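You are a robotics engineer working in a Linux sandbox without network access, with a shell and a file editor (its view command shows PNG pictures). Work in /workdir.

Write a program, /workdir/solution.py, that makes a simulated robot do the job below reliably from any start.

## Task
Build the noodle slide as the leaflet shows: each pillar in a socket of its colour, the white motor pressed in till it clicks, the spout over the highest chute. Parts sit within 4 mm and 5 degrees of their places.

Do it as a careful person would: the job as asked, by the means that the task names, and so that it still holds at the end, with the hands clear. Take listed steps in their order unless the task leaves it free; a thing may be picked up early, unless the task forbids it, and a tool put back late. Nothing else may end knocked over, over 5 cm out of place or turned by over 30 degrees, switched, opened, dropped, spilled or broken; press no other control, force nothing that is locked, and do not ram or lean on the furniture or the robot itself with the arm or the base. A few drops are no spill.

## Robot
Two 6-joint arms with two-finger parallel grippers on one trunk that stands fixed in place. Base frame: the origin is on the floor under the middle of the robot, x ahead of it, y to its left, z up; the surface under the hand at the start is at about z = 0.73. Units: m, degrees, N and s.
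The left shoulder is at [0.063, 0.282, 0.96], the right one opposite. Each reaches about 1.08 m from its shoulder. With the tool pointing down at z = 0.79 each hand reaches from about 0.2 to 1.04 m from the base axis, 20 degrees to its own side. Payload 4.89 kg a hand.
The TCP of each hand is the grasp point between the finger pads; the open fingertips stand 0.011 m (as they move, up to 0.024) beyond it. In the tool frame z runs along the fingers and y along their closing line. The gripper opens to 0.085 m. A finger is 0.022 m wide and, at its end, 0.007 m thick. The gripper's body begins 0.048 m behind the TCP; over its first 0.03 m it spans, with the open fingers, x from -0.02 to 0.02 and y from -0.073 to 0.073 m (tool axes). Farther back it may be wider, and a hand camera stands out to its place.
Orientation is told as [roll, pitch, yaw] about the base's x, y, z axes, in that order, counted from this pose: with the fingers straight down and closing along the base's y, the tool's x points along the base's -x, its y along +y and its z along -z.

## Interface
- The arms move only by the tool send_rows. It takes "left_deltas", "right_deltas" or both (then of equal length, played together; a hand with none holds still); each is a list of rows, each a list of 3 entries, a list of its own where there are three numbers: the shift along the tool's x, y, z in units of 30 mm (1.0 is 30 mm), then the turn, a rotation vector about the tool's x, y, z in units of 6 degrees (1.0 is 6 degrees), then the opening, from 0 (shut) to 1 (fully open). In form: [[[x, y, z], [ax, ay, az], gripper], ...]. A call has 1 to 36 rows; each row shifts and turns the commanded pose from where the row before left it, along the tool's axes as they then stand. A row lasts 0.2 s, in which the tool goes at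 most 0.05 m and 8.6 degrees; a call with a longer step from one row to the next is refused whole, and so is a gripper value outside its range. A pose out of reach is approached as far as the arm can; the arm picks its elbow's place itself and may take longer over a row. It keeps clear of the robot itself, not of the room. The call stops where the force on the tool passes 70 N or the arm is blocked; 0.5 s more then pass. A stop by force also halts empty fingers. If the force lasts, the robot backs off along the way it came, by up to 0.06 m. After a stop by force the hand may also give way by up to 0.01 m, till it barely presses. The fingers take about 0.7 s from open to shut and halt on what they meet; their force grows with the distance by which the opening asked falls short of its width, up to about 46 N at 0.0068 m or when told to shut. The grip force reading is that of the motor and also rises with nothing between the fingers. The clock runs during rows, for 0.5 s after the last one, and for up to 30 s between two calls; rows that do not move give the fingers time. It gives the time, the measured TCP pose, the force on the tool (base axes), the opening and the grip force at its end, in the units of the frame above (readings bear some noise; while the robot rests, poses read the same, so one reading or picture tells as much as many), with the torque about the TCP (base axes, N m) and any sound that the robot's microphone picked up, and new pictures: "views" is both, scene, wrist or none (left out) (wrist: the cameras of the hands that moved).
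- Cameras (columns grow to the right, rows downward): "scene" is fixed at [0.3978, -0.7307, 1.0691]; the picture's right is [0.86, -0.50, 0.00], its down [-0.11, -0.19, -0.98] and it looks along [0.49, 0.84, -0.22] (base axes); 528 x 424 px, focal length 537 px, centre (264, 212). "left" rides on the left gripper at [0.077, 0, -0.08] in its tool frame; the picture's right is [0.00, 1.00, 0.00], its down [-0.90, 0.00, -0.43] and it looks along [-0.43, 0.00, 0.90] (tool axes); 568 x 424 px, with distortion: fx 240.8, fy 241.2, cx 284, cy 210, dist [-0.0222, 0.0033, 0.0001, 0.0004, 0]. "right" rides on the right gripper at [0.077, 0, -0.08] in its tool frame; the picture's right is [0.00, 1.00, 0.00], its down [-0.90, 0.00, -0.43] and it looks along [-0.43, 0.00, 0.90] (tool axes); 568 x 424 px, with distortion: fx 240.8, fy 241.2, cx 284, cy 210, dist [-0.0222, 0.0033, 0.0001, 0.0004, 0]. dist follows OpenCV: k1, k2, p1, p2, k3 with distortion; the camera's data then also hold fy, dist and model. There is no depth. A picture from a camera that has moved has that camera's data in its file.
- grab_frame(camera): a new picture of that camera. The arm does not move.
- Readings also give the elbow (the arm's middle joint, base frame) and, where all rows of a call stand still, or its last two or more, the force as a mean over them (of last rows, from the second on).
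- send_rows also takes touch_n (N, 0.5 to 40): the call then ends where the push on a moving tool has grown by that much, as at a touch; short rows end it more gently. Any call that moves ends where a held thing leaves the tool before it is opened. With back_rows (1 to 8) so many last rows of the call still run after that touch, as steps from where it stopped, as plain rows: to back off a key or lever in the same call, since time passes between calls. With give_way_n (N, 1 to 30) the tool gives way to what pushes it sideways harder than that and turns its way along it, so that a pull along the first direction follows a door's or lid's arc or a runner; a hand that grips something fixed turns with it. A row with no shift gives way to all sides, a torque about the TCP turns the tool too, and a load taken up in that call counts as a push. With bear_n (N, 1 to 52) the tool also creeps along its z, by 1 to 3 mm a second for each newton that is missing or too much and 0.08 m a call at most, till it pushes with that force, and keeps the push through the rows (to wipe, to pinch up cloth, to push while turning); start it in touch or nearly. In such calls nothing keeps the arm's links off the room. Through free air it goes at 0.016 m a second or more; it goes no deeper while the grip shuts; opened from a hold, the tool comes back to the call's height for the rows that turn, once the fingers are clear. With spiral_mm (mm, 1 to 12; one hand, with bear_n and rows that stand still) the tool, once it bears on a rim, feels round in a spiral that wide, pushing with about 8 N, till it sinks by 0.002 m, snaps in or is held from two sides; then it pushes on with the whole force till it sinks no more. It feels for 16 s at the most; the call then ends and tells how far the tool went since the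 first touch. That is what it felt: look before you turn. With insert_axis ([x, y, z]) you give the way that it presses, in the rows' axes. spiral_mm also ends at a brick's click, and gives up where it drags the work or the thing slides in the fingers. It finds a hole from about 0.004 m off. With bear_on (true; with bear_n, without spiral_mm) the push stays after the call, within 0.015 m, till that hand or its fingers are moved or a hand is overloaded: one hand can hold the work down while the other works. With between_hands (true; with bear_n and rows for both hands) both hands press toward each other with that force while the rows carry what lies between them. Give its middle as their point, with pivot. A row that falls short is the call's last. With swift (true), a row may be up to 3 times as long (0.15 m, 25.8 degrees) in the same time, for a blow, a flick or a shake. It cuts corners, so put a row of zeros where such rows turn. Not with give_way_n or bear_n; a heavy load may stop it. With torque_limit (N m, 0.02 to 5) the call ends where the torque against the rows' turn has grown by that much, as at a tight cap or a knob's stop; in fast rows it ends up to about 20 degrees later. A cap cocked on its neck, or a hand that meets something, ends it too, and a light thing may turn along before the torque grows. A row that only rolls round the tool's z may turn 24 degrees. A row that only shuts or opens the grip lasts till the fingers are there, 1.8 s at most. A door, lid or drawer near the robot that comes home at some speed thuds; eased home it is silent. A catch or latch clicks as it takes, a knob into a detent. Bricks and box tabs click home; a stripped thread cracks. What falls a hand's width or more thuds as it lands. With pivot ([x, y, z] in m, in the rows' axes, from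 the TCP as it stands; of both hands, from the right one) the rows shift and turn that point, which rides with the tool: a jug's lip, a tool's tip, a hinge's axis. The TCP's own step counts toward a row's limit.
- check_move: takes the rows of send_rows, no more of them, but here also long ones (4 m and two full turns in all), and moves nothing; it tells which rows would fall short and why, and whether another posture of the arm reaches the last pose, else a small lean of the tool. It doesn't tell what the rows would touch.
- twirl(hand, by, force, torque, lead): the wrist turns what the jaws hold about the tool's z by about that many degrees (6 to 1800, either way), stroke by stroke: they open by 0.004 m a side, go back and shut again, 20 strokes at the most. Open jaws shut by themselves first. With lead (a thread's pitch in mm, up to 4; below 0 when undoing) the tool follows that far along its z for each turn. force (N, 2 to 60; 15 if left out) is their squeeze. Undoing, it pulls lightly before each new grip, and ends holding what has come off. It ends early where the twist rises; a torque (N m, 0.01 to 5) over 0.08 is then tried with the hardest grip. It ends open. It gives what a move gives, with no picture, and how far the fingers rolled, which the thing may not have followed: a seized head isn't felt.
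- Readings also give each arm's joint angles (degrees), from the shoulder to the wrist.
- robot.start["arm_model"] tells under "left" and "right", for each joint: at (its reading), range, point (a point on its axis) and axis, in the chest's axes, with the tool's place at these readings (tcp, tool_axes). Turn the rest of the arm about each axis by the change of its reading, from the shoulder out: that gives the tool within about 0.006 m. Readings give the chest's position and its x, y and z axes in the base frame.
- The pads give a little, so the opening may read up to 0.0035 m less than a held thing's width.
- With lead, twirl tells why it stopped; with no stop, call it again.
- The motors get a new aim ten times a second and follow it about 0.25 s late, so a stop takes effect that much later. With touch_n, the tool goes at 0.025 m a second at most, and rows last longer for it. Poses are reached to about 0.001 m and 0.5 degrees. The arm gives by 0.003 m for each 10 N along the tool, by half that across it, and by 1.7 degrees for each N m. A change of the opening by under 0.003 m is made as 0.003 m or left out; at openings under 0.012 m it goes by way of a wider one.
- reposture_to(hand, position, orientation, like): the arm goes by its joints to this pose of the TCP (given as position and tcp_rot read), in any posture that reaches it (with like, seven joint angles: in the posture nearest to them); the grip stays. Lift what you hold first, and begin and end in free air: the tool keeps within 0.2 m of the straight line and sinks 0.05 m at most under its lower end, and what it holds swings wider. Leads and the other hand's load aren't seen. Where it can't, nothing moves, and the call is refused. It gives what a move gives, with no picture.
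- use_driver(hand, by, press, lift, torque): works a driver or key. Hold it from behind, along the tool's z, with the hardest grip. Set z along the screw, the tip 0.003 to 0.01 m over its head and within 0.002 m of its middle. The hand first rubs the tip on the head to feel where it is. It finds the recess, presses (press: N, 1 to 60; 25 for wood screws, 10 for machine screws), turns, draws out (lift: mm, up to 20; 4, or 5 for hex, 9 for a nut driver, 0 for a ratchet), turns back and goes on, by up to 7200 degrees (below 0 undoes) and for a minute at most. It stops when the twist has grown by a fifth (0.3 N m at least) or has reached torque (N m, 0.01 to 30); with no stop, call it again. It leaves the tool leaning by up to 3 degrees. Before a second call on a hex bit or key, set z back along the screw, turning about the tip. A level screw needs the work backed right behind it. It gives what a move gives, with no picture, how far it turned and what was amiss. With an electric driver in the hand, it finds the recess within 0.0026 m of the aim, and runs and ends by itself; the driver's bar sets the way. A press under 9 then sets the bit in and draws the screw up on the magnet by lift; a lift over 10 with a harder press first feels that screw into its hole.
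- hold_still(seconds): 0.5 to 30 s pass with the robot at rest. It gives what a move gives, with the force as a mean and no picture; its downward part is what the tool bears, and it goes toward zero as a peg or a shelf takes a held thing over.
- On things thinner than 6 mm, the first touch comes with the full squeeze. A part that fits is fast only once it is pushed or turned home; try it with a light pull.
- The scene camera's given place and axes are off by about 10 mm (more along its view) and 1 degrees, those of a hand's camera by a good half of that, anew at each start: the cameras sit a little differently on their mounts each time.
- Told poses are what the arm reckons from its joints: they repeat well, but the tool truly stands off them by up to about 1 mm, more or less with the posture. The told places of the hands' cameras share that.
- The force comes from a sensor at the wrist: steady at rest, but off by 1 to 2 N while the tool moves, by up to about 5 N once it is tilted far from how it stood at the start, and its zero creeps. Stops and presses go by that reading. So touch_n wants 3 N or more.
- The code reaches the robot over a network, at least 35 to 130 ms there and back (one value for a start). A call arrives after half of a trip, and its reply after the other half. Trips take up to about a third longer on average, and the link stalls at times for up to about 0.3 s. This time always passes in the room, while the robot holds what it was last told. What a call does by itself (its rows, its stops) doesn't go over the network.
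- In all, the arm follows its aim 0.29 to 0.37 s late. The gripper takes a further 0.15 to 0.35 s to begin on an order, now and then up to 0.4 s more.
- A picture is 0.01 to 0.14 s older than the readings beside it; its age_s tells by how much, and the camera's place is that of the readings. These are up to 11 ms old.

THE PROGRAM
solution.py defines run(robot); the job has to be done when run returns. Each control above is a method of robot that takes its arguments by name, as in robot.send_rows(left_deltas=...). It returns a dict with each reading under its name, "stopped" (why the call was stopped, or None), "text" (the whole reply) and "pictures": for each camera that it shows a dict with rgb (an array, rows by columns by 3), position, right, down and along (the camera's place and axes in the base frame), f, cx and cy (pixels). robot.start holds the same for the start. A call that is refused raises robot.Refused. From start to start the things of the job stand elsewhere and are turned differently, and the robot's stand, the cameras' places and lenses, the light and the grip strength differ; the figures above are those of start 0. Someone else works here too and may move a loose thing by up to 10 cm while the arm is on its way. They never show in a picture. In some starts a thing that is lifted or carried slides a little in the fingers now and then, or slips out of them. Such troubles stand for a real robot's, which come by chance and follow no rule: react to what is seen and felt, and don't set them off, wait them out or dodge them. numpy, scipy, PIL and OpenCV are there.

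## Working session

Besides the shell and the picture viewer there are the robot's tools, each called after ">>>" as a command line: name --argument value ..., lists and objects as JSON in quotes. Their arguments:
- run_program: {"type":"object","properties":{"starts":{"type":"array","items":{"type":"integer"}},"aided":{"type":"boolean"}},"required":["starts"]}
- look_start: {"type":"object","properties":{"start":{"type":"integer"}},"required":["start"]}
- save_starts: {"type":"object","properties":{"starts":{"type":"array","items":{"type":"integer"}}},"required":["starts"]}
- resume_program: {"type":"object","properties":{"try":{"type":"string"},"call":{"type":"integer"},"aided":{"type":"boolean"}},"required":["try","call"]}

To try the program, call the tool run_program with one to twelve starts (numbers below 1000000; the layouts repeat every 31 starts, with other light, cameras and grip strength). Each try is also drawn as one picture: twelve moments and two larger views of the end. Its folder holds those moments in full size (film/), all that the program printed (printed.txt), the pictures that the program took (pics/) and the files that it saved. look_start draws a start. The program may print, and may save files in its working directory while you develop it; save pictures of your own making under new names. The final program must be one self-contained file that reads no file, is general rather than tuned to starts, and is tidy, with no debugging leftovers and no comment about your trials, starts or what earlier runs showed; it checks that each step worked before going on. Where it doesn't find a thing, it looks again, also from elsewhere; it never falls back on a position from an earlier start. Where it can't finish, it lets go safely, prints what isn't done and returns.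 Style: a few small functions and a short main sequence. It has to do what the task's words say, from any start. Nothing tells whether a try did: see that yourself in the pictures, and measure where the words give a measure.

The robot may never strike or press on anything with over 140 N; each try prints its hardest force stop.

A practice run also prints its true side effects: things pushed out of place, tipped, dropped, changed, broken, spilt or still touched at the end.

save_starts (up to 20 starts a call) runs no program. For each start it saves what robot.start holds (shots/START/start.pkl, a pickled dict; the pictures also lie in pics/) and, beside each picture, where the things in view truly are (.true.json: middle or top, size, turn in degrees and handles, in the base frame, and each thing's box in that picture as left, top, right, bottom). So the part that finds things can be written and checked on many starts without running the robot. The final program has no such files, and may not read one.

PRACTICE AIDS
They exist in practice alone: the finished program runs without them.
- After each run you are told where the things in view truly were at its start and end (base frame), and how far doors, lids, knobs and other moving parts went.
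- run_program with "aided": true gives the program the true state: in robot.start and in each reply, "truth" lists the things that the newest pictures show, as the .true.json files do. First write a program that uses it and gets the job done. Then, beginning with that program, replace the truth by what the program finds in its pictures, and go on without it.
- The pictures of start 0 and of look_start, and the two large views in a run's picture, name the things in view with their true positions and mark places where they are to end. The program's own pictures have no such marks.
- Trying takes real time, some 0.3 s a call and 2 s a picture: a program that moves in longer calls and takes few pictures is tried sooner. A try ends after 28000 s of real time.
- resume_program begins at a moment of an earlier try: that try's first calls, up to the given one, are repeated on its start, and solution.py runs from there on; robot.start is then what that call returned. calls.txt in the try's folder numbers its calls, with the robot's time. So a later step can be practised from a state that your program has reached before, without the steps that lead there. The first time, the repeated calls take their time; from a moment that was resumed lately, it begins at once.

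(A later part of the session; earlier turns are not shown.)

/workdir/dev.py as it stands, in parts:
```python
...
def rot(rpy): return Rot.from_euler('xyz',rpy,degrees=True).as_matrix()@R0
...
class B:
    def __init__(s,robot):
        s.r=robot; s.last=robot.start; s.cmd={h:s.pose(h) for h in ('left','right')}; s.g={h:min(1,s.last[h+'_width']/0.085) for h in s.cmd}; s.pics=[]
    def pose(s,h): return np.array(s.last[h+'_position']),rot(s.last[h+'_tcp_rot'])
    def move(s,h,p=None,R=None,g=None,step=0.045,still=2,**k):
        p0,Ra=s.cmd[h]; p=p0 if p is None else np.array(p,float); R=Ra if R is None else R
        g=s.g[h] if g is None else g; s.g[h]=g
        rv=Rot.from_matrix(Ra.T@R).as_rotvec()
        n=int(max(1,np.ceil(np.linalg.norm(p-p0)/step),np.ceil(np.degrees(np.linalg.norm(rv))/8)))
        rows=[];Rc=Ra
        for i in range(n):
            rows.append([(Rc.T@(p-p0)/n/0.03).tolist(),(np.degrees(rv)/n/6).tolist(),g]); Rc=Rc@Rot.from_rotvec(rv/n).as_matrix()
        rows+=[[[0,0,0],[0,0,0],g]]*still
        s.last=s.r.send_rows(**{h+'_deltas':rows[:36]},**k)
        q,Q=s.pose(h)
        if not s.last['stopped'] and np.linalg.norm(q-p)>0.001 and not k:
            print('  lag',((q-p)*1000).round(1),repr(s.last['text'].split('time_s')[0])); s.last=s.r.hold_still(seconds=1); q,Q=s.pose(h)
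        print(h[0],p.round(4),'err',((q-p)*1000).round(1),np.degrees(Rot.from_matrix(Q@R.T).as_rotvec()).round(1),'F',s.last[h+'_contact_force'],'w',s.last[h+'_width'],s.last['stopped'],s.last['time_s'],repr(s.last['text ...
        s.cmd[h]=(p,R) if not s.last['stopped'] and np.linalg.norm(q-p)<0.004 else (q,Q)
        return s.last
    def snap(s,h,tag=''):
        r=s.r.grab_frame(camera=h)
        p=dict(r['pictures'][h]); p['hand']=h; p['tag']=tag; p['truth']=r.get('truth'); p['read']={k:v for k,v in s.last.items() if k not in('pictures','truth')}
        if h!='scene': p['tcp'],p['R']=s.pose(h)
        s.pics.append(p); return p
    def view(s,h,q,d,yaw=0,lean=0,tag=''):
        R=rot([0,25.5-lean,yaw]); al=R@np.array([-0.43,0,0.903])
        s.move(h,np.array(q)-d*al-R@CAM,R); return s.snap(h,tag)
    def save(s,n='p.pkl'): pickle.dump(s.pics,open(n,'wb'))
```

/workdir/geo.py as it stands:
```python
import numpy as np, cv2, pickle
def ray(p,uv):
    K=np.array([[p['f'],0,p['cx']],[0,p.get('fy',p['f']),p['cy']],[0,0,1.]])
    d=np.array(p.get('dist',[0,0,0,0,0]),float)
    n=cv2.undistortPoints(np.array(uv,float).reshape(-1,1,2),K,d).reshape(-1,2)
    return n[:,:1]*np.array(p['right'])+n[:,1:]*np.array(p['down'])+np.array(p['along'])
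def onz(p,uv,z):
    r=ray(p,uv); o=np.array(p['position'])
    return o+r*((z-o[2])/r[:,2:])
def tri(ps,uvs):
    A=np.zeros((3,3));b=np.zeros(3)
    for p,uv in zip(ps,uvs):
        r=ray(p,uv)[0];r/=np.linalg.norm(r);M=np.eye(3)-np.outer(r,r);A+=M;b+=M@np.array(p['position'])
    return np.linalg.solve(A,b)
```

```bash
cd /workdir; cat > off.py <<'E'
"""offline measuring: parametric solids fitted to picture edges"""
import numpy as np, cv2, pickle
from scipy.spatial.transform import Rotation as Rot
from scipy.optimize import least_squares
np.set_printoptions(precision=2,suppress=True,linewidth=170)
INF=9.
def frame(p=(0,0,0),rv=(0,0,0)):
    T=np.eye(4);T[:3,:3]=Rot.from_rotvec(rv).as_matrix();T[:3,3]=p;return T
def ap(T,P): return P@T[:3,:3].T+T[:3,3]
def cyl(r,z0,z1,at=(0,0,0),rv=(0,0,0),half=False,edge=True):
    return (frame(np.array(at)/1e3,np.radians(rv)),np.array([-r,-r,z0])/1e3,np.array([0 if half else r,r,z1])/1e3,r/1e3,edge)
def box(lo,hi,at=(0,0,0),rv=(0,0,0),edge=True):
    return (frame(np.array(at)/1e3,np.radians(rv)),np.array(lo)/1e3,np.array(hi)/1e3,INF,edge)
def place(T,S): return [(T@s[0],)+s[1:] for s in S]
def cast(o,D,S):
    best=np.full(len(D),INF)
    for T,lo,hi,r,_ in S:
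        oo=(o-T[:3,3])@T[:3,:3];d=D@T[:3,:3]+1e-12
        a,b=(lo-oo)/d,(hi-oo)/d
        t0,t1=np.minimum(a,b).max(1),np.maximum(a,b).min(1)
        A=(d[:,:2]**2).sum(1);B=d[:,:2]@oo[:2];disc=B*B-A*(oo[:2]@oo[:2]-r*r);q=np.sqrt(np.maximum(disc,0))
        t0=np.maximum(t0,(-B-q)/A);t1=np.minimum(t1,(-B+q)/A)
        best=np.where((disc>0)&(t0<t1)&(t0>0),np.minimum(best,t0),best)
    return best
def outline(S,eye):
    Ps,Ts=[],[]
    for T,lo,hi,r,e in S:
        if not e: continue
        P,D=[],[]
        def line(a,b,n=14):
            a=np.array(a);b=np.array(b);P.append(a+np.linspace(.08,.92,n)[:,None]*(b-a));D.append(np.tile((b-a)/np.linalg.norm(b-a),(n,1)))
        zs=[hi[2]] if hi[2]-lo[2]<6e-4 else [lo[2],hi[2]]
        if r<INF:
            a=np.linspace(0,2*np.pi,36,endpoint=False) if hi[0]>0 else np.linspace(np.pi/2,1.5*np.pi,14)
            for z in zs:
                P.append(np.c_[r*np.cos(a),r*np.sin(a),0*a+z]);D.append(np.c_[-np.sin(a),np.cos(a),0*a])
            o=(eye-T[:3,3])@T[:3,:3];d=np.hypot(*o[:2])
            if len(zs)>1:
              for sg in(-1,1):
                b=np.arctan2(o[1],o[0])+sg*np.arccos(min(1,r/d));x,y=r*np.cos(b),r*np.sin(b)
                if d<r*1.2 or x>hi[0]: x=y=5.
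                line((x,y,lo[2]),(x,y,hi[2]),10)
        else:
            for k in range(3):
                if hi[k]-lo[k]<6e-4: continue
                i,j=[m for m in range(3) if m!=k]
                for u in ([hi[i]] if hi[i]-lo[i]<6e-4 else [lo[i],hi[i]]):
                    for v in ([hi[j]] if hi[j]-lo[j]<6e-4 else [lo[j],hi[j]]):
                        a=lo.copy();a[i]=u;a[j]=v;b=a.copy();b[k]=hi[k];line(a,b)
        Ps.append(ap(T,np.vstack(P)));Ts.append(np.vstack(D)@T[:3,:3].T)
    return np.vstack(Ps),np.vstack(Ts)
al=np.arctan2(0.43,0.903)
MOUNT=np.eye(4);MOUNT[:3,:3]=np.array([[0,1,0],[-np.cos(al),0,-np.sin(al)],[-np.sin(al),0,np.cos(al)]]).T;MOUNT[:3,3]=[.077,0,-.08]
class V:
    def __init__(s,p,usetcp=False):
        s.p=p;s.hand=p['hand'];T=np.eye(4)
        if usetcp: T[:3,:3]=p['R'];T[:3,3]=p['tcp'];T=T@MOUNT
        else:
            T[:3,:3]=Rot.from_matrix(np.array([p['right'],p['down'],p['along']]).T).as_matrix();T[:3,3]=p['position']
        s.told=T;s.img=cv2.GaussianBlur(np.log(p['rgb'].astype(np.float32)+12),(0,0),0.6)
        s.mask=np.zeros(p['rgb'].shape[:2],np.uint8)
        if p['read'][s.hand+'_width']>.08:
          for q in([[190,258],[192,300],[150,385],[140,395],[420,395],[365,310],[362,250],[395,248],[470,330],[568,360],[568,424],[0,424],[0,350],[100,315],[165,250]],): cv2.fillPoly(s.mask,[np.array(q)],1)
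    def pose(s,x): 
        h=s.hand[0];return frame([x.get(h+'o'+k,0)/1e3 for k in 'xyz'])@s.told@frame([x.get(h+k,0)/1e3 for k in 'xyz'],np.radians([x.get(h+'r'+k,0) for k in 'xyz']))
    def proj(s,P,x):
        T=s.pose(x);c=(P-T[:3,3])@T[:3,:3];n=c[:,:2]/np.maximum(c[:,2:],1e-3);r2=(n**2).sum(1,keepdims=True);p=s.p;k=p['dist'];h=s.hand[0]
        m=n*(1+(k[0]+x.get(h+'k',0)/100)*r2+k[1]*r2*r2)+np.c_[2*k[2]*n[:,0]*n[:,1]+k[3]*(r2[:,0]+2*n[:,0]**2),k[2]*(r2[:,0]+2*n[:,1]**2)+2*k[3]*n[:,0]*n[:,1]]
        return m*[p['f']+x.get(h+'f',0),p['fy']+x.get(h+'f',0)]+[p['cx']+x.get(h+'cx',0),p['cy']+x.get(h+'cy',0)]
def visible(v,S,x,others=()):
    eye=v.pose(x)[:3,3];P,T=outline(S,eye);uv=v.proj(P,x);t=v.proj(P+1e-4*T,x)-uv;n=np.c_[-t[:,1],t[:,0]];ln=np.linalg.norm(n,axis=1,keepdims=True);n/=ln+1e-12
    D=P-eye;d=np.linalg.norm(D,axis=1);side=np.cross(D,T);side/=np.linalg.norm(side,axis=1,keepdims=True)+1e-12
    hit=[cast(eye,(D+sg*side*3e-4)/d[:,None],list(S)+list(others)) for sg in(-1,1)]
    ok=(np.maximum(*hit)>d-1.2e-3)&(uv>5).all(1)&(uv<[562,418]).all(1)&(d<1)
    ok[ok]&=v.mask[uv[ok,1].astype(int),uv[ok,0].astype(int)]==0
    return np.flatnonzero(ok),uv[ok],n[ok]
def search(v,uv,n,R):
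    s=np.arange(-R-1,R+1.01,.25);t=np.c_[n[:,1],-n[:,0]]
    prof=0
    for k in(-1,0,1):
        q=(uv[:,None]+k*t[:,None]+s[None,:,None]*n[:,None]).astype(np.float32);prof=prof+cv2.remap(v.img,q[...,0],q[...,1],cv2.INTER_CUBIC)/3
    g=prof[:,4:]-prof[:,:-4];g=g-0.5*g.mean(2,keepdims=True);g=np.linalg.norm(g,axis=2);s=s[2:-2]
    pk=(g[:,1:-1]>=g[:,2:])&(g[:,1:-1]>g[:,:-2]);sc=np.where(pk,np.sqrt(g[:,1:-1])*np.exp(-.5*(s[1:-1]/(R*.6))**2),0);j=sc.argmax(1)+1;i=np.arange(len(j))
    a,b,c=g[i,j-1],g[i,j],g[i,j+1];off=s[j]+.25*.5*(a-c)/np.minimum(a-2*b+c,-1e-9)
    return off,np.where(sc.max(1)>0,np.clip((b-.015)/.06,0,1),0)
def fit(model,views,x,free,radii=(6,4,3,2,2),others=(),quiet=False):
    x=dict(x);names=list(free)
    for k in names: x.setdefault(k,0.)
    x0=np.array([x[k] for k in names]);sg=np.array([free[k] for k in names])
    for R in radii:
        M=[];S=model(x)
        for v in views:
            i,uv,n=visible(v,S,x,others)
            if len(i)==0: continue
            off,w=search(v,uv,n,R);M.append((v,i,uv+off[:,None]*n,n,w))
        def res(z):
            y={**x,**dict(zip(names,z))};S=model(y)
            return np.concatenate([w*((v.proj(outline(S,v.pose(y)[:3,3])[0][i],y)-q)*n).sum(1) for v,i,q,n,w in M]+[(z-x0)/sg*.3])
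        z=np.array([x[k] for k in names]);r=res(z);J=np.array([(res(z+1e-3*e)-r)/1e-3 for e in np.eye(len(z))]).T;dz=0*z
        for it in range(8):
            e=r+J@dz;w=1/(1+(e/(R*.2))**2);w[-len(z):]=1;dz=-np.linalg.solve((J.T*w)@J,(J.T*w)@r)
        x.update(zip(names,z+dz))
    ww=np.concatenate([m[4] for m in M]);e=e[:len(ww)]
    sd=np.sqrt(np.diag(np.linalg.inv((J.T*w)@J)))*.3
    if not quiet: print('mad',round(np.median(np.abs(e[ww>.9])),3),len(e),' '.join(f'{k}={x[k]:.2f}'+(f'({s:.1f})' if s>.15 else '') for k,s in zip(names,sd)))
    return x
def draw(views,S,x,name='v/a.png',size=420,cols=4,others=(),gain=1.0):
    out=[]
    for v in views:
        i,uv,n=visible(v,S,x,others)
        if len(i)==0: continue
        c=(uv.min(0)+uv.max(0))/2;h=(uv.max(0)-uv.min(0)).max()*.58+5;k=size/2/h
        A=np.array([[k,0,size/2-k*c[0]],[0,k,size/2-k*c[1]]]);im=cv2.warpAffine(v.p['rgb'][...,::-1].copy(),A,(size,size),flags=cv2.INTER_CUBIC)
        im=np.clip(im*(gain*110./np.median(im[im>0])*.8),0,255).astype(np.uint8)
        for q in uv*k+A[:,2]: cv2.circle(im,(int(q[0]*8),int(q[1]*8)),7,(255,0,255),-1,cv2.LINE_AA,3)
        out.append(im)
    while len(out)%cols: out.append(out[0]*0)
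    cv2.imwrite(name,np.vstack([np.hstack(out[i:i+cols]) for i in range(0,len(out),cols)]))
def posed(x,k): return frame([x[k+'X']/1e3,x[k+'Y']/1e3,x[k+'Z']/1e3],[0,0,np.radians(x.get(k+'yaw',0))])@frame(rv=np.radians([0,x.get(k+'pitch',0),0]))@frame(rv=np.radians([x.get(k+'roll',0),0,0]))
E
cat > t2.py <<'E'
from off import *
P=pickle.load(open('runs/006_start0/p.pkl','rb'))
so=[(-55,-33),(-55,39),(-8,-90),(64,-90),(121,-43),(121,29),(75,86),(3,86),(33,-2)]
x=dict(tX=783,tY=184,tZ=730,tyaw=6,ro=17,ri=12.5,sh=23,mx=-118,my=87,bx=-53,by=93,mro=26,mri=23,bro=29,bri=26,mh=12,bh=12,wall=8,hx=158,hy=138,th=36)
for i,(a,b) in enumerate(so): x[f's{i}x']=a;x[f's{i}y']=b
def tub(x):
    S=[]
    for i in range(9):
        at=(x[f's{i}x'],x[f's{i}y'],0);S+=[cyl(x['ro'],x['sh']-.1,x['sh'],at),cyl(x['ri'],x['sh'],x['sh']+.01,at),cyl(x['ro']-.5,5,x['sh']-1,at,edge=False)]
    for k in 'mb':
        at=(x[k+'x'],x[k+'y'],0);S+=[cyl(x[k+'ro'],x[k+'h']-.1,x[k+'h'],at),cyl(x[k+'ri'],x[k+'h'],x[k+'h']+.01,at)]
    a,b,w,h=x['hx'],x['hy'],x['wall'],x['th']
    S+=[box((-a,-b,h-.1),(-a+w,b,h)),box((a-w,-b,h-.1),(a,b,h)),box((-a,-b,h-.1),(a,-b+w,h)),box((-a,b-w,h-.1),(a,b,h))]
    return place(posed(x,'t'),S)
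if __name__=='__main__':
  for use in (False,True):
    Vs=[V(p,use) for p in P[:8]]
    cam={'l'+k:6 for k in 'xyz'}|{'lr'+k:1 for k in 'xyz'}
    y=fit(tub,Vs,x,cam|dict(tX=3,tY=3,tyaw=1),(10,8,6,4))
    y=fit(tub,Vs,y,cam|{k:3 for k in x if k not in('th',)},(4,3,2,2))
    if not use: pickle.dump(y,open('x_tub.pkl','wb'));draw(Vs[1:7:5],tub(y),y,size=800,cols=2)
    y=fit(tub,Vs,y,cam|dict(tX=3,tY=3,tZ=3,tyaw=1,lf=5,lcx=5,lcy=5,lk=2),(2,2))
E
time python3 t2.py
```

```text
mad 0.971 7125 lx=0.29 ly=-6.39 lz=6.12 lrx=-0.47 lry=0.40 lrz=-0.81 tX=781.95 tY=183.33 tyaw=6.67
mad 0.37 7111 lx=2.75 ly=-6.18 lz=5.38 lrx=-0.50 lry=-0.00 lrz=-0.52 tX=782.39 tY=183.24 tZ=730.09 tyaw=6.23 ro=17.58 ri=11.79 sh=30.45 mx=-118.17 my=86.68 bx=-54.87 by=93.40 mro=25.55 mri=23.85 bro=28.63 bri=26.08 mh=13.54 bh=12.98 wall=8.05 hx=158.28 hy=138.35 s0x=-54.92 s0y=-30.39 s1x=-54.92 s1y=39.89 s2x=-9.52 s2y=-85.98 s3x=61.03 s3y=-86.14 s4x=116.34 s4y=-40.43 s5x=116.48 s5y=29.97 s6x=71.04 s6y=85.52 s7x=0.57 s7y=85.64 s8x=30.73 s8y=-0.46
mad 0.327 7101 lx=2.60 ly=-6.54 lz=5.36 lrx=-0.49 lry=0.01 lrz=-0.59 tX=782.10 tY=183.40 tZ=730.96 tyaw=6.29 lf=-0.96 lcx=-0.23 lcy=-0.32 lk=-0.03
mad 0.97 7123 lx=0.95 ly=-5.92 lz=5.24 lrx=-0.47 lry=0.24 lrz=-0.43 tX=782.34 tY=183.90 tyaw=6.25
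mad 0.622 7110 lx=2.37 ly=-5.77 lz=5.69 lrx=-0.47 lry=0.01 lrz=-0.31 tX=782.78 tY=183.80 tZ=729.48 tyaw=6.02 ro=16.93 ri=12.34 sh=26.09 mx=-117.69 my=85.76 bx=-54.75 by=93.21 mro=25.03 mri=24.04 bro=28.68 bri=26.05 mh=15.06 bh=12.82 wall=8.02 hx=157.84 hy=138.00 s0x=-55.28 s0y=-31.84 s1x=-55.52 s1y=38.78 s2x=-9.00 s2y=-87.99 s3x=63.16 s3y=-88.45 s4x=119.81 s4y=-42.00 s5x=120.01 s5y=29.86 s6x=73.05 s6y=86.09 s7x=1.87 s7y=86.77 s8x=31.58 s8y=-1.78
mad 0.617 7108 lx=2.27 ly=-5.68 lz=5.96 lrx=-0.49 lry=-0.03 lrz=-0.26 tX=782.69 tY=183.82 tZ=729.71 tyaw=5.99 lf=-0.45 lcx=-0.34 lcy=0.19 lk=-0.08
real	0m15.526s
user	0m13.211s
sys	0m0.367s
```

View /workdir/v/a.png

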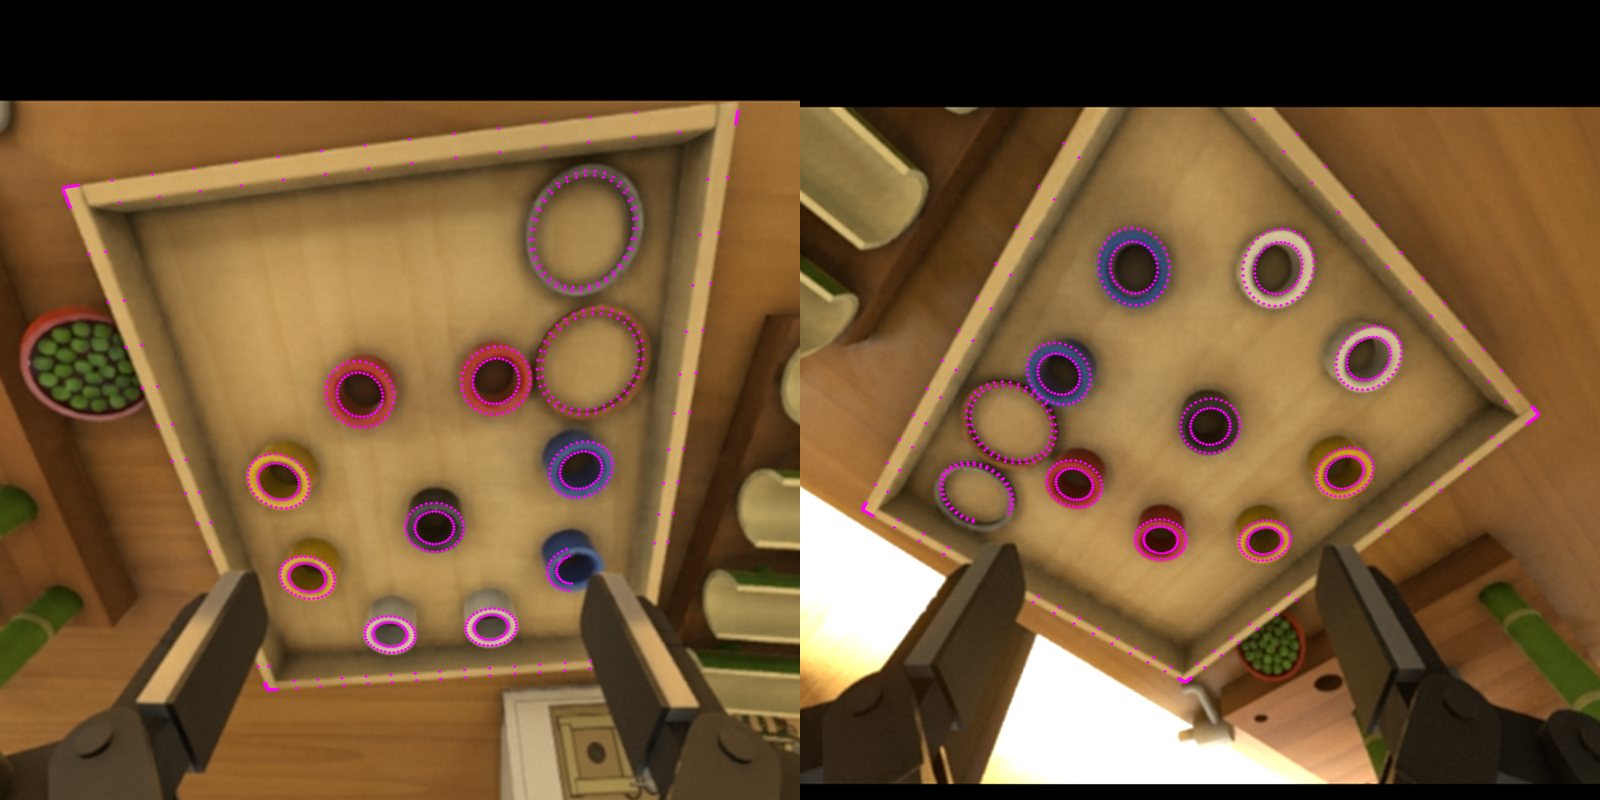

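```bash
cd /workdir; python3 - <<'E'
s=open('off.py').read()
s=s.replace("s.img=cv2.GaussianBlur(np.log(p['rgb'].astype(np.float32)+12),(0,0),0.6)","s.img=cv2.GaussianBlur(p['rgb'].astype(np.float32)+12,(0,0),0.6)")
s=s.replace("g=prof[:,4:]-prof[:,:-4];","g=(prof[:,4:]-prof[:,:-4])/prof.mean(1,keepdims=True);")
open('off.py','w').write(s)
E
cat > t3.py <<'E'
from t2 import *
y=pickle.load(open('x_tub.pkl','rb'));y.update(mro=28,mri=24,sh=31,bro=30,bri=26.5)
cam={'l'+k:6 for k in 'xyz'}|{'lr'+k:1 for k in 'xyz'}
for use in (True,False):
    Vs=[V(p,use) for p in P[:8]]
    z=fit(tub,Vs,y,cam|{k:3 for k in x if k not in('th',)},(3,3,3,2,2,2))
    fit(tub,Vs,z,cam|dict(tX=3,tY=3,tZ=3,tyaw=1,lf=5,lcx=5,lcy=5,lk=2),(2,2))
pickle.dump(z,open('x_tub.pkl','wb'))
Vr=[V(p) for p in P[15:22]]
camr={'r'+k:6 for k in 'xyz'}|{'rr'+k:1 for k in 'xyz'}
def rack(x):
    S=[box((-x['ka'],-x['kw'],0),(x['kb'],x['kw'],x['kh']))]
    for a,b,k in [(-152,30,'Y'),(-152,-90,'Y'),(-76,90,'W'),(0,-30,'W'),(0,90,'B'),(0,-90,'B'),(0,30,'K'),(-76,30,'R'),(-76,-90,'R')]:
        h=x['h'+k];r=x['pr'] if k!='R' else x['rr'];at=(a,b,0)
        S+=[cyl(r,x['kh'],h,at),cyl(x['hr' if k!='R' else 'hrr'],h,h+.02,at)]
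        if k!='R': S+=[cyl(r+.05,h-x['b1'],h-x['b0'],at)]
    for a,b,r in[(-152,-30,'H1'),(-152,90,'H1'),(-x['Hx'],90,'H2'),(-x['Hx'],-90,'H3')]: S+=[cyl(x[r],x['kh'],x['kh']+.02,(a,b,0))]
    return place(posed(x,'k'),S)
k=dict(kX=874,kY=-155,kZ=730,kyaw=0,ka=252,kb=25,kw=112,kh=25,hY=102,hW=149,hB=196,hK=235,hR=129,pr=12,rr=14,hr=6,hrr=6,b0=4,b1=19,H1=12.5,H2=6.5,H3=6.5,Hx=228)
z.update(k)
both=lambda x:rack(x)+tub(x)
z=fit(both,Vr,z,camr,(10,8,6,4))
z=fit(both,Vr,z,camr|{a:5 for a in k},(8,6,4,3,2,2))
pickle.dump(z,open('x_all.pkl','wb'))
draw(Vr[4:],rack(z),z,size=600,cols=3)
E
time python3 t3.py
```

```text
mad 0.277 7090 lx=3.20 ly=-6.08 lz=6.36 lrx=-0.52 lry=-0.10 lrz=-0.41 tX=782.75 tY=183.85 tZ=729.11 tyaw=6.07 ro=17.54 ri=12.14 sh=31.63 mx=-117.60 my=84.86 bx=-54.78 by=92.95 mro=27.06 mri=23.28 bro=30.42 bri=25.68 mh=18.79 bh=13.72 wall=7.70 hx=157.51 hy=137.60 s0x=-54.84 s0y=-29.93 s1x=-54.77 s1y=39.96 s2x=-9.91 s2y=-84.86 s3x=60.03 s3y=-84.99 s4x=114.97 s4y=-40.04 s5x=114.90 s5y=29.79 s6x=69.94 s6y=84.68 s7x=0.03 s7y=84.78 s8x=29.97 s8y=-0.05
mad 0.272 7093 lx=3.01 ly=-6.17 lz=6.52 lrx=-0.52 lry=-0.17 lrz=-0.30 tX=782.75 tY=183.84 tZ=729.12 tyaw=5.97 lf=-0.09 lcx=-0.52 lcy=-0.12 lk=-0.06
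mad 0.288 7103 lx=3.07 ly=-6.33 lz=5.25 lrx=-0.53 lry=-0.05 lrz=-0.55 tX=782.36 tY=183.25 tZ=730.12 tyaw=6.25 ro=17.62 ri=12.20 sh=31.60 mx=-118.57 my=86.95 bx=-54.93 by=93.32 mro=28.26 mri=24.43 bro=30.56 bri=25.73 mh=12.31 bh=13.77 wall=7.76 hx=158.21 hy=138.25 s0x=-54.95 s0y=-30.04 s1x=-54.88 s1y=40.16 s2x=-9.83 s2y=-85.29 s3x=60.30 s3y=-85.30 s4x=115.44 s4y=-40.17 s5x=115.46 s5y=30.03 s6x=70.37 s6y=85.12 s7x=0.18 s7y=85.21 s8x=30.20 s8y=-0.02
mad 0.279 7107 lx=2.77 ly=-6.63 lz=5.23 lrx=-0.49 lry=-0.11 lrz=-0.46 tX=782.37 tY=183.24 tZ=730.12 tyaw=6.16 lf=0.14 lcx=-0.59 lcy=-0.51 lk=-0.04
mad 0.547 9819 rx=0.24 ry=3.23 rz=3.43 rrx=-0.04 rry=0.78 rrz=-0.20
mad 0.382 9829 rx=0.38 ry=4.08 rz=2.64 rrx=0.12 rry=0.71 rrz=-0.19 kX=873.50 kY=-155.24 kZ=733.48 kyaw=-0.02 ka=253.79 kb=26.19(0.2) kw=114.80 kh=25.77 hY=98.60 hW=145.47 hB=192.54 hK=231.19 hR=125.42 pr=12.07 rr=14.12 hr=6.08 hrr=5.96 b0=3.29 b1=17.76 H1=12.22 H2=6.14 H3=5.96 Hx=227.83
real	0m26.337s
user	0m24.835s
sys	0m0.264s
```

View /workdir/v/a.png

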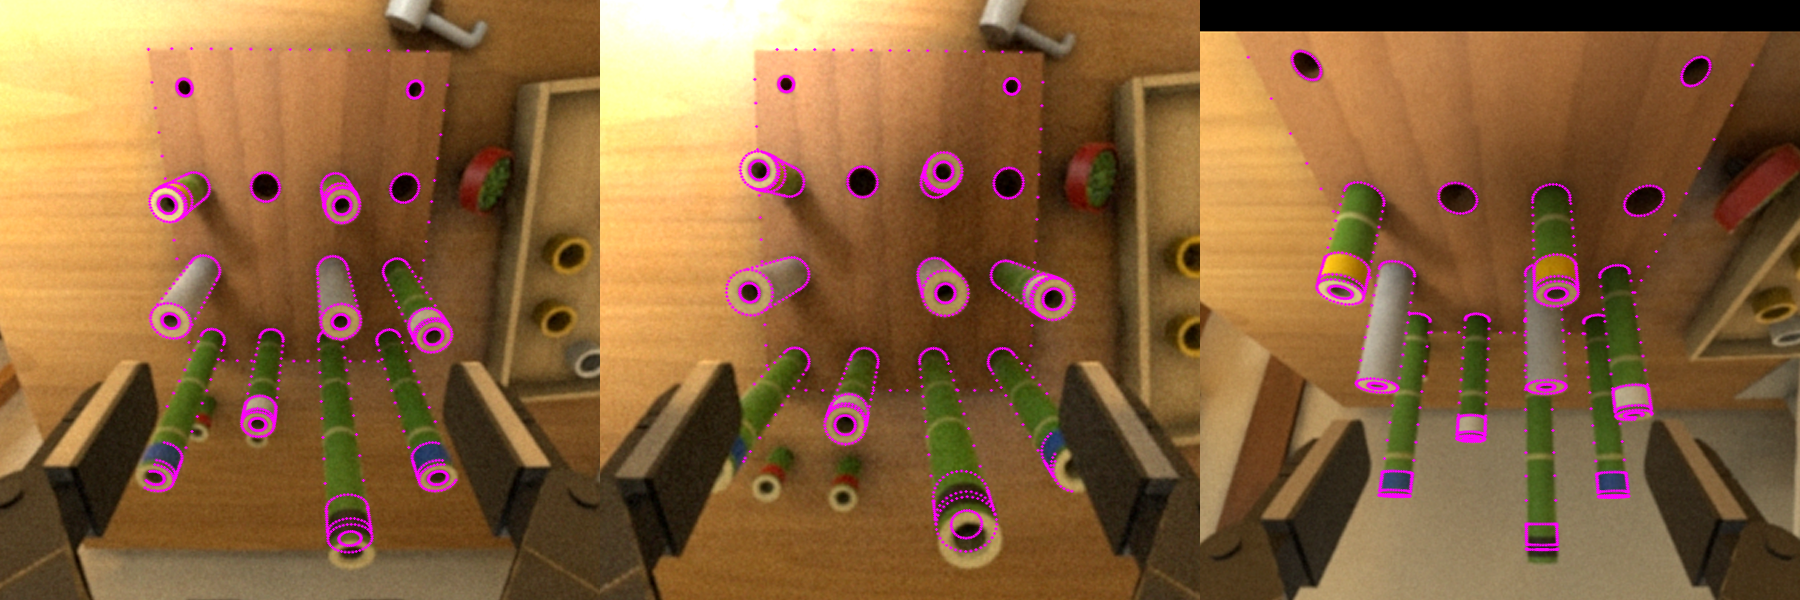

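```bash
cd /workdir; cat > t4.py <<'E'
from t2 import *
import geo
z=pickle.load(open('x_all.pkl','rb'))
Vs=[V(p) for p in P]
def tri(l):
    A=np.zeros((3,3));b=np.zeros(3)
    for i,uv in l:
        T=Vs[i].pose(z);p=dict(P[i],right=T[:3,0],down=T[:3,1],along=T[:3,2]);r=geo.ray(p,uv)[0];r/=np.linalg.norm(r);M=np.eye(3)-np.outer(r,r);A+=M;b+=M@T[:3,3]
    return np.linalg.solve(A,b)*1e3
if __name__=='__main__':
  print('motor top',tri([(8,(875-568,617-424)),(9,(1342-1136,652-424)),(10,(208,993-848)),(0,(512,63))]))
  print('spout tip',tri([(14,(312,127)),(15,(891-568,133)),(17,(208,596-424))]),'top',tri([(14,(285,203)),(15,(853-568,208)),(17,(280,628-424))]),'noz',tri([(14,(372,203)),(15,(947-568,196)),(17,(298,532-424))]))
  print('dish',tri([(17,(527,547-424)),(18,(851-568,634-424)),(1,(648-568,156)),(0,(127,160))]))
  print('chute',tri([(11,(695-568,937-848)),(8,(758-568,757-424))]),tri([(11,(1022-568,943-848)),(8,(1101-568,778-424))]),tri([(11,(709-568,1004-848)),(8,(758-568,824-424))]))
  print('gripper',[Vs[22].pose(z)[:3,3]],P[22]['read']['left_position'])
  ims=[cv2.resize(cv2.convertScaleAbs(P[i]['rgb'][y:y+h,x:x+w,::-1],alpha=g),None,fx=k,fy=k,interpolation=cv2.INTER_CUBIC) for i,x,y,w,h,k,g in[(22,200,120,200,300,3,2.5),(10,130,130,300,150,3,1.3),(14,240,110,150,150,3,1.3),(21,380,30,150,150,3,1.3)]]
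  cv2.imwrite('v/a.png',np.hstack([ims[0],np.vstack([ims[1],np.hstack(ims[2:])])]))
E
time python3 t4.py
```

```text
motor top [613.49 435.25 780.19]
spout tip [545.76 -57.69 744.23] top [598.97 -76.64 747.1 ] noz [598.38  -9.57 733.23]
dish [716.79  12.2  763.37]
chute [698.49 365.88 784.82] [698.99 553.22 802.02] [738.71 365.98 786.03]
gripper [array([ 0.6 , -0.06,  1.1 ])] [0.6007, 0.1987, 0.9501]
real	0m0.960s
user	0m0.550s
sys	0m0.148s
```

View /workdir/v/a.png

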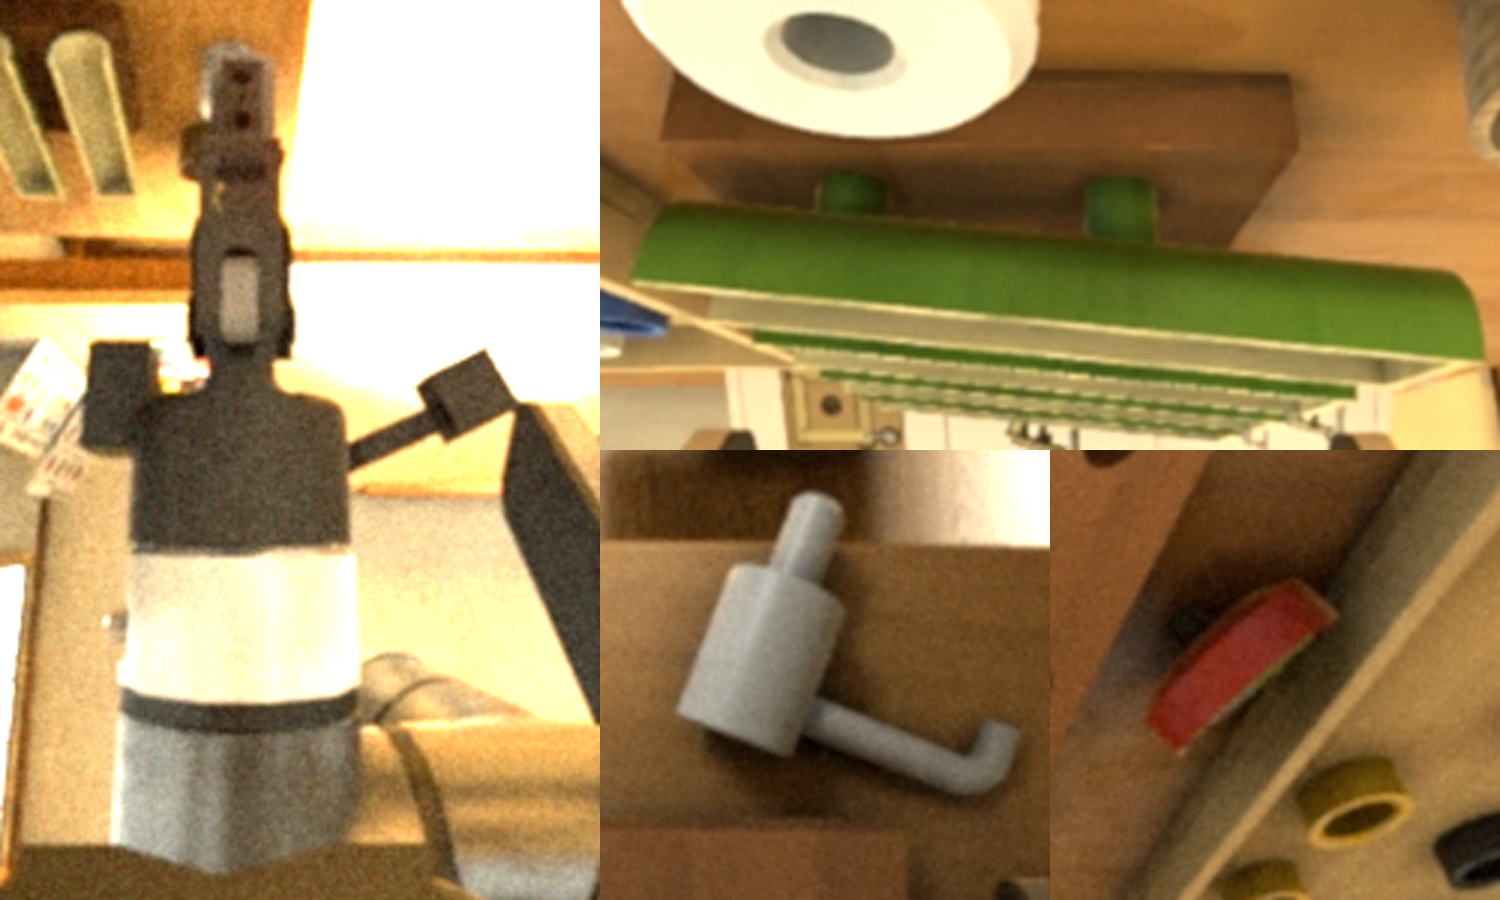

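```bash
cd /workdir; cat > t5.py <<'E'
from t4 import *
def motor(x): return place(posed(x,'m'),[cyl(x['mr'],0,x['mH']-x['mc']),cyl(x['mr2'],x['mH']-.1,x['mH']),cyl(x['mhr'],x['mH'],x['mH']+.02)])
def basket(x): return place(posed(x,'b'),[cyl(x['br0'],0,.1),cyl(x['br0'],0,39,edge=False),cyl(x['br0']+2,20,39,edge=False),cyl(x['br1'],x['bH']-.1,x['bH']),cyl(x['br2'],x['bH'],x['bH']+.02)])
def chute(x,k='c',dx=0):
    T=posed(x,k)@frame((0,dx/1e3,0));r,L,w=x['cr'],x['cL'],x['cw']
    A=T@frame(rv=[0,np.radians(x['cs']),0])
    return place(A,[cyl(r,-L,L,rv=(0,-90,0),half=True),box((-L,-r,0),(L,r,.02)),box((-L+x['ce'],-r+w,.02),(L,r-w,.04))])
def chutes(x): return sum([chute(x,'c',70*i) for i in range(4)],[])+place(posed(x,'c')@frame((0,0,.73-x['cZ']/1e3)),[box((-x['qa'],-x['qb'],0),(x['qc'],210+x['qd'],x['qh']))]+[cyl(x['pr2'],x['qh'],x['cZ']-730-18,(x[k],0,0)) for k in('p0','p1')])
def spout(x): return place(posed(x,'s'),[cyl(x['sr'],0,x['sH']),cyl(x['spr'],-x['spl'],0),cyl(x['ar'],x['sr'],x['aL']-6,(0,0,x['az']),(0,90,0)),cyl(x['ar'],x['nz'],x['az']-6,(x['aL'],0,0))])
def dish(x): return place(posed(x,'d'),[cyl(x['dr'],-x['dh'],0),cyl(x['dr2'],0,.02),cyl(6,-38,-x['dh'],edge=False)])
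if __name__=='__main__':
  z.update(mX=613.5,mY=435,mZ=730,mr=23,mH=50,mc=3,mr2=20,mhr=6,bX=638,bY=556,bZ=730,br0=25,br1=29,br2=27,bH=40)
  f=lambda s,sg=3:{k:sg for k in s.split()}
  z=fit(motor,[Vs[i] for i in(0,2,8,9,10,13)],z,f('mX mY mr mH mc mr2 mhr'),(4,3,3,2,2))
  z=fit(basket,[Vs[i] for i in(8,9,10)],z,f('bX bY br0 br1 br2 bH'),(6,4,3,3,2,2))
  z.update(cX=719,cY=460,cZ=793,cyaw=-91,cs=5,cr=21,cL=95,cw=3,ce=3,qa=45,qb=25,qc=75,qd=25,qh=22,pr2=8,p0=-18,p1=52)
  z=fit(chutes,[Vs[i] for i in(0,1,8,10,11,12,13)],z,f('cX cY cZ cyaw cs cr cL cw ce')|f('qa qb qc qd qh p0 p1 pr2',8),(8,6,4,3,3,2,2))
  ax=np.array([598.97-545.76,-76.64+57.69,0]);ax/=np.linalg.norm(ax);ar=np.cross([0,0,1],ax)*np.cos(.19)-np.array([0,0,np.sin(.19)]);yw,pt,rl=Rot.from_matrix(np.array([ar,np.cross(ax,ar),ax]).T).as_euler('ZYX',True)
  z.update(sX=545.76+22*ax[0],sY=-57.69+22*ax[1],sZ=744,syaw=yw,spitch=pt,sroll=rl,sr=14,sH=34,spr=5.7,spl=22,ar=4.5,aL=62,az=26,nz=12)
  z=fit(spout,[Vs[i] for i in(14,15,16,17,18,19)],z,f('sX sY sZ syaw spitch sroll sr sH spr spl ar aL az nz'),(8,6,4,3,3,2,2))
  z.update(dX=717,dY=12,dZ=760,dyaw=55,dpitch=42,dr=26,dh=16,dr2=23)
  z=fit(dish,[Vs[i] for i in(0,1,7,17,18,19,20,21)],z,f('dX dY dZ dr dh dr2')|f('dyaw dpitch',20),(10,8,6,6,4,3,3,2,2))
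  ims=[]
  for S,idx in[(motor(z),(9,10)),(basket(z),(8,9)),(chutes(z),(10,11,12,13)),(spout(z),(14,17)),(dish(z),(17,21))]:
      draw([Vs[i] for i in idx],S,z,size=420,cols=2,gain=1.2);im=cv2.imread('v/a.png');ims+=[im[i:i+420] for i in range(0,len(im),420)]
  cv2.imwrite('v/a.png',np.vstack([np.hstack(ims[i:i+2]) for i in(0,2,4)]))
  pickle.dump(z,open('x_all2.pkl','wb'))
E
time python3 t5.py
```

```text
mad 0.489 690 mX=613.91 mY=435.38 mr=23.03 mH=49.79 mc=1.55 mr2=20.26 mhr=6.09
mad 0.334 246 bX=637.23 bY=556.07 br0=24.90 br1=28.93 br2=25.65 bH=40.47
mad 0.515 2594 cX=719.09 cY=458.49 cZ=792.13 cyaw=-90.55 cs=4.34 cr=21.31 cL=95.71 cw=3.93 ce=0.04 qa=47.81(0.3) qb=24.01 qc=73.86 qd=24.98(0.3) qh=21.42 p0=-18.52 p1=51.33 pr2=8.58
mad 0.362 1447 sX=566.31 sY=-64.47 sZ=744.06 syaw=69.45 spitch=8.19 sroll=90.55 sr=14.14 sH=35.83 spr=6.23 spl=20.77 ar=4.57 aL=61.96 az=24.80 nz=10.08
mad 0.647 850 dX=717.31 dY=11.85 dZ=761.33 dr=24.14 dh=17.84 dr2=24.09 dyaw=71.03 dpitch=41.48
real	0m4.364s
user	0m3.830s
sys	0m0.191s
```

View /workdir/v/a.png

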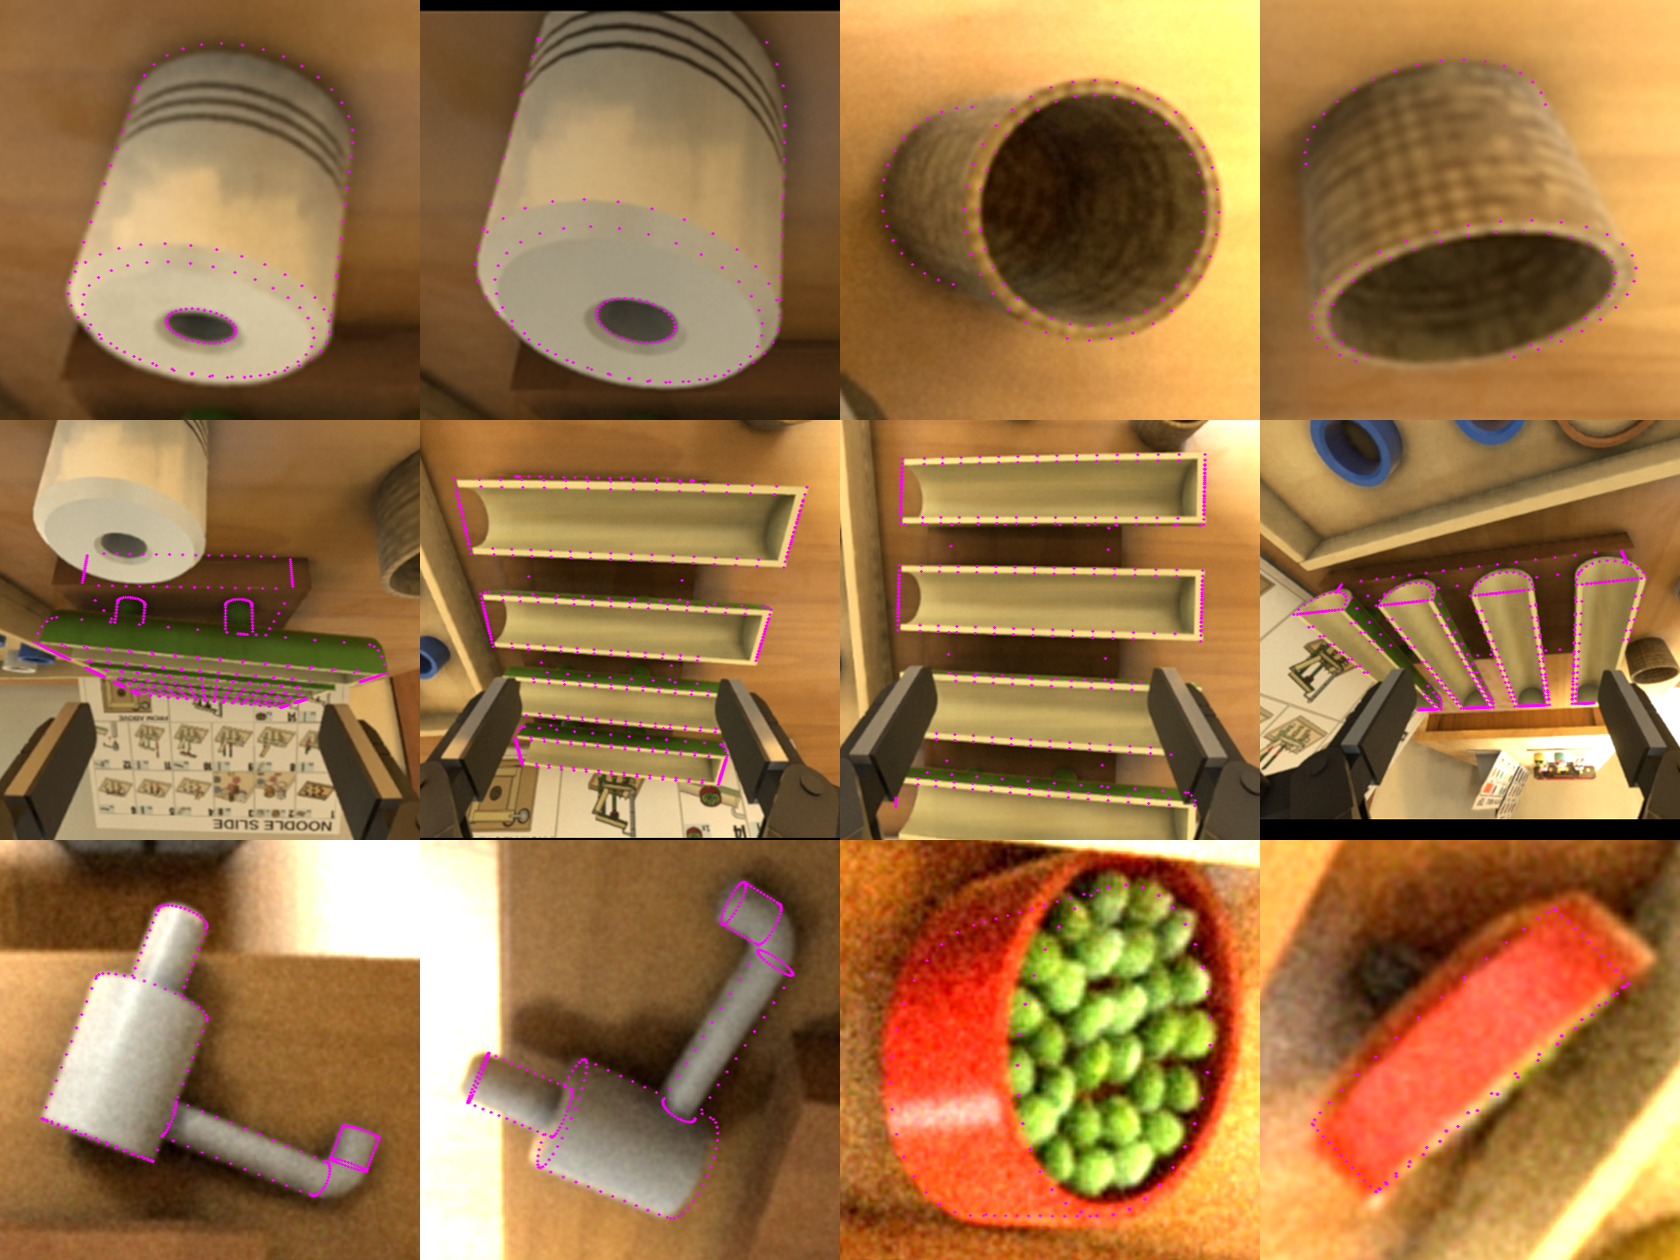

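```bash
cd /workdir; python3 - <<'E'
s=open('dev.py').read()
s=s.replace("np.linalg.norm(q-p)>0.001 and not k","np.linalg.norm(q-p)>0.003 and not k")
s=s.replace("""        print(h[0],p.round(4),'err'""","""        if k or s.last['stopped'] or not s.last['text'].startswith('time_s') or s.loud or np.linalg.norm(q-p)>0.003: print(h[0],p.round(4),'gf',s.last[h+'_grip_force'],s.last.get('sound'),'err'""")
s=s.replace("s.pics=[]","s.pics=[]; s.loud=False")
s+='''    def grip(s,h,w):
        s.loud=True; s.move(h,g=w/0.085,still=7); s.loud=False
def tubp(x,y,z,T=(0.78275,0.18385,6.05)):
    a=np.radians(T[2]);return np.array([T[0]+(x*np.cos(a)-y*np.sin(a))/1e3,T[1]+(x*np.sin(a)+y*np.cos(a))/1e3,z])
'''
open('dev.py','w').write(s)
E
cat > solution.py <<'E'
import sys; sys.path.insert(0,'/workdir')
from dev import *
def run(robot):
    b=B(robot); L,R='left','right'
    b.move(R,[0.55,-0.3,1.05])
    print('basket')
    b.move(L,[0.6376,0.5564,0.86],rot([0,0,90])); b.snap(L,'pre'); b.move(L,[0.6376,0.5564,0.768])
    for w in (0.062,0.057,0.054): b.grip(L,w)
    b.move(L,[0.6376,0.5564,0.86]); b.snap(L,'hbasket')
    b.move(L,tubp(-55,93,0.86),rot([0,0,96])); b.move(L,tubp(-55,93,0.80)); b.snap(L,'hbasket')
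    b.move(L,tubp(-55,93,0.76),touch_n=5,step=0.002,still=0); b.grip(L,0.068); b.move(L,tubp(-55,93,0.86),g=0.8); b.grip(L,0.085); b.snap(L,'basket')
    print('motor')
    b.move(L,[0.6141,0.4357,0.86],rot([0,0,0])); b.snap(L,'pre'); b.move(L,[0.6141,0.4357,0.775]); b.grip(L,0); b.move(L,[0.6141,0.4357,0.86]); b.snap(L,'hmotor')
    b.move(L,tubp(-118,85,0.86),rot([0,0,6])); b.move(L,tubp(-118,85,0.805)); b.snap(L,'hmotor')
    b.move(L,tubp(-118,85,0.77),touch_n=5,step=0.002,still=0); print(b.last['text'])
    for i in range(3):
        b.move(L,tubp(-118,85,0.77),touch_n=15,step=0.001,still=0)
    b.grip(L,0.06); b.move(L,tubp(-118,85,0.88)); b.grip(L,0.085); b.snap(L,'motor')
    print('chute')
    b.move(L,[0.7193,0.45,0.9],rot([0,0,89.5])); b.grip(L,0.056); b.snap(L,'pre'); b.move(L,[0.7193,0.45,0.792]); b.grip(L,0); b.loud=True; b.move(L,[0.7193,0.45,0.82],step=0.005); b.loud=False
    b.move(L,[0.7193,0.45,0.95]); b.snap(L,'hchute')
    b.move(L,[0.6,0.12,1.03],rot([0,0,0])); b.snap(L,'hchute')
    for q,d,yaw,lean in [([0.6,0.12,1.01],0.2,90,90),([0.6,0.12,1.01],0.22,55,90),([0.6,0.12,1.01],0.2,70,75)]:
        b.view(R,q,d,yaw,lean,'ochute')
    b.move(R,[0.55,-0.2,1.05],rot([0,0,0]))
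    b.move(L,[0.7193,0.45,0.95],rot([0,0,89.5])); b.move(L,[0.7193,0.45,0.82]); b.move(L,[0.7193,0.45,0.785],touch_n=8,step=0.002,still=0); b.grip(L,0.056); b.move(L,[0.7193,0.45,0.95]); b.grip(L,0.085)
    b.move(L,[0.6,0.35,1.05],rot([0,0,0]))
    print('yellow')
    b.move(R,[0.722,-0.1253,0.95]); b.grip(R,0.045); b.snap(R,'pre'); b.move(R,[0.722,-0.1253,0.826]); b.grip(R,0); b.loud=True; b.move(R,[0.722,-0.1253,0.86],step=0.005); b.loud=False
    b.move(R,[0.722,-0.1253,0.93]); b.snap(R,'hyellow')
    b.move(R,tubp(-10,-85,0.93)); b.move(R,tubp(-10,-85,0.86)); b.snap(R,'hyellow')
    for dx,dy in [(0,0),(1,0),(-1,0),(0,1),(0,-1),(2,0),(-2,0),(0,2),(0,-2),(3,0),(-3,0),(0,3),(0,-3)]:
        b.move(R,tubp(-10+dx,-85+dy,0.86)); print(dx,dy,end=' ')
        b.move(R,tubp(-10+dx,-85+dy,0.82),touch_n=6,step=0.002,still=0)
        b.move(R,b.cmd[R][0]+[0,0,0.03],step=0.01)
    b.move(R,tubp(-10+4,-85,0.857))
    r=robot.send_rows(right_deltas=[[[0,0,0],[0,0,0],0]]*10,bear_n=12,spiral_mm=6); print(r['text'])
    b.save()
E
```

```text
(no output)
```

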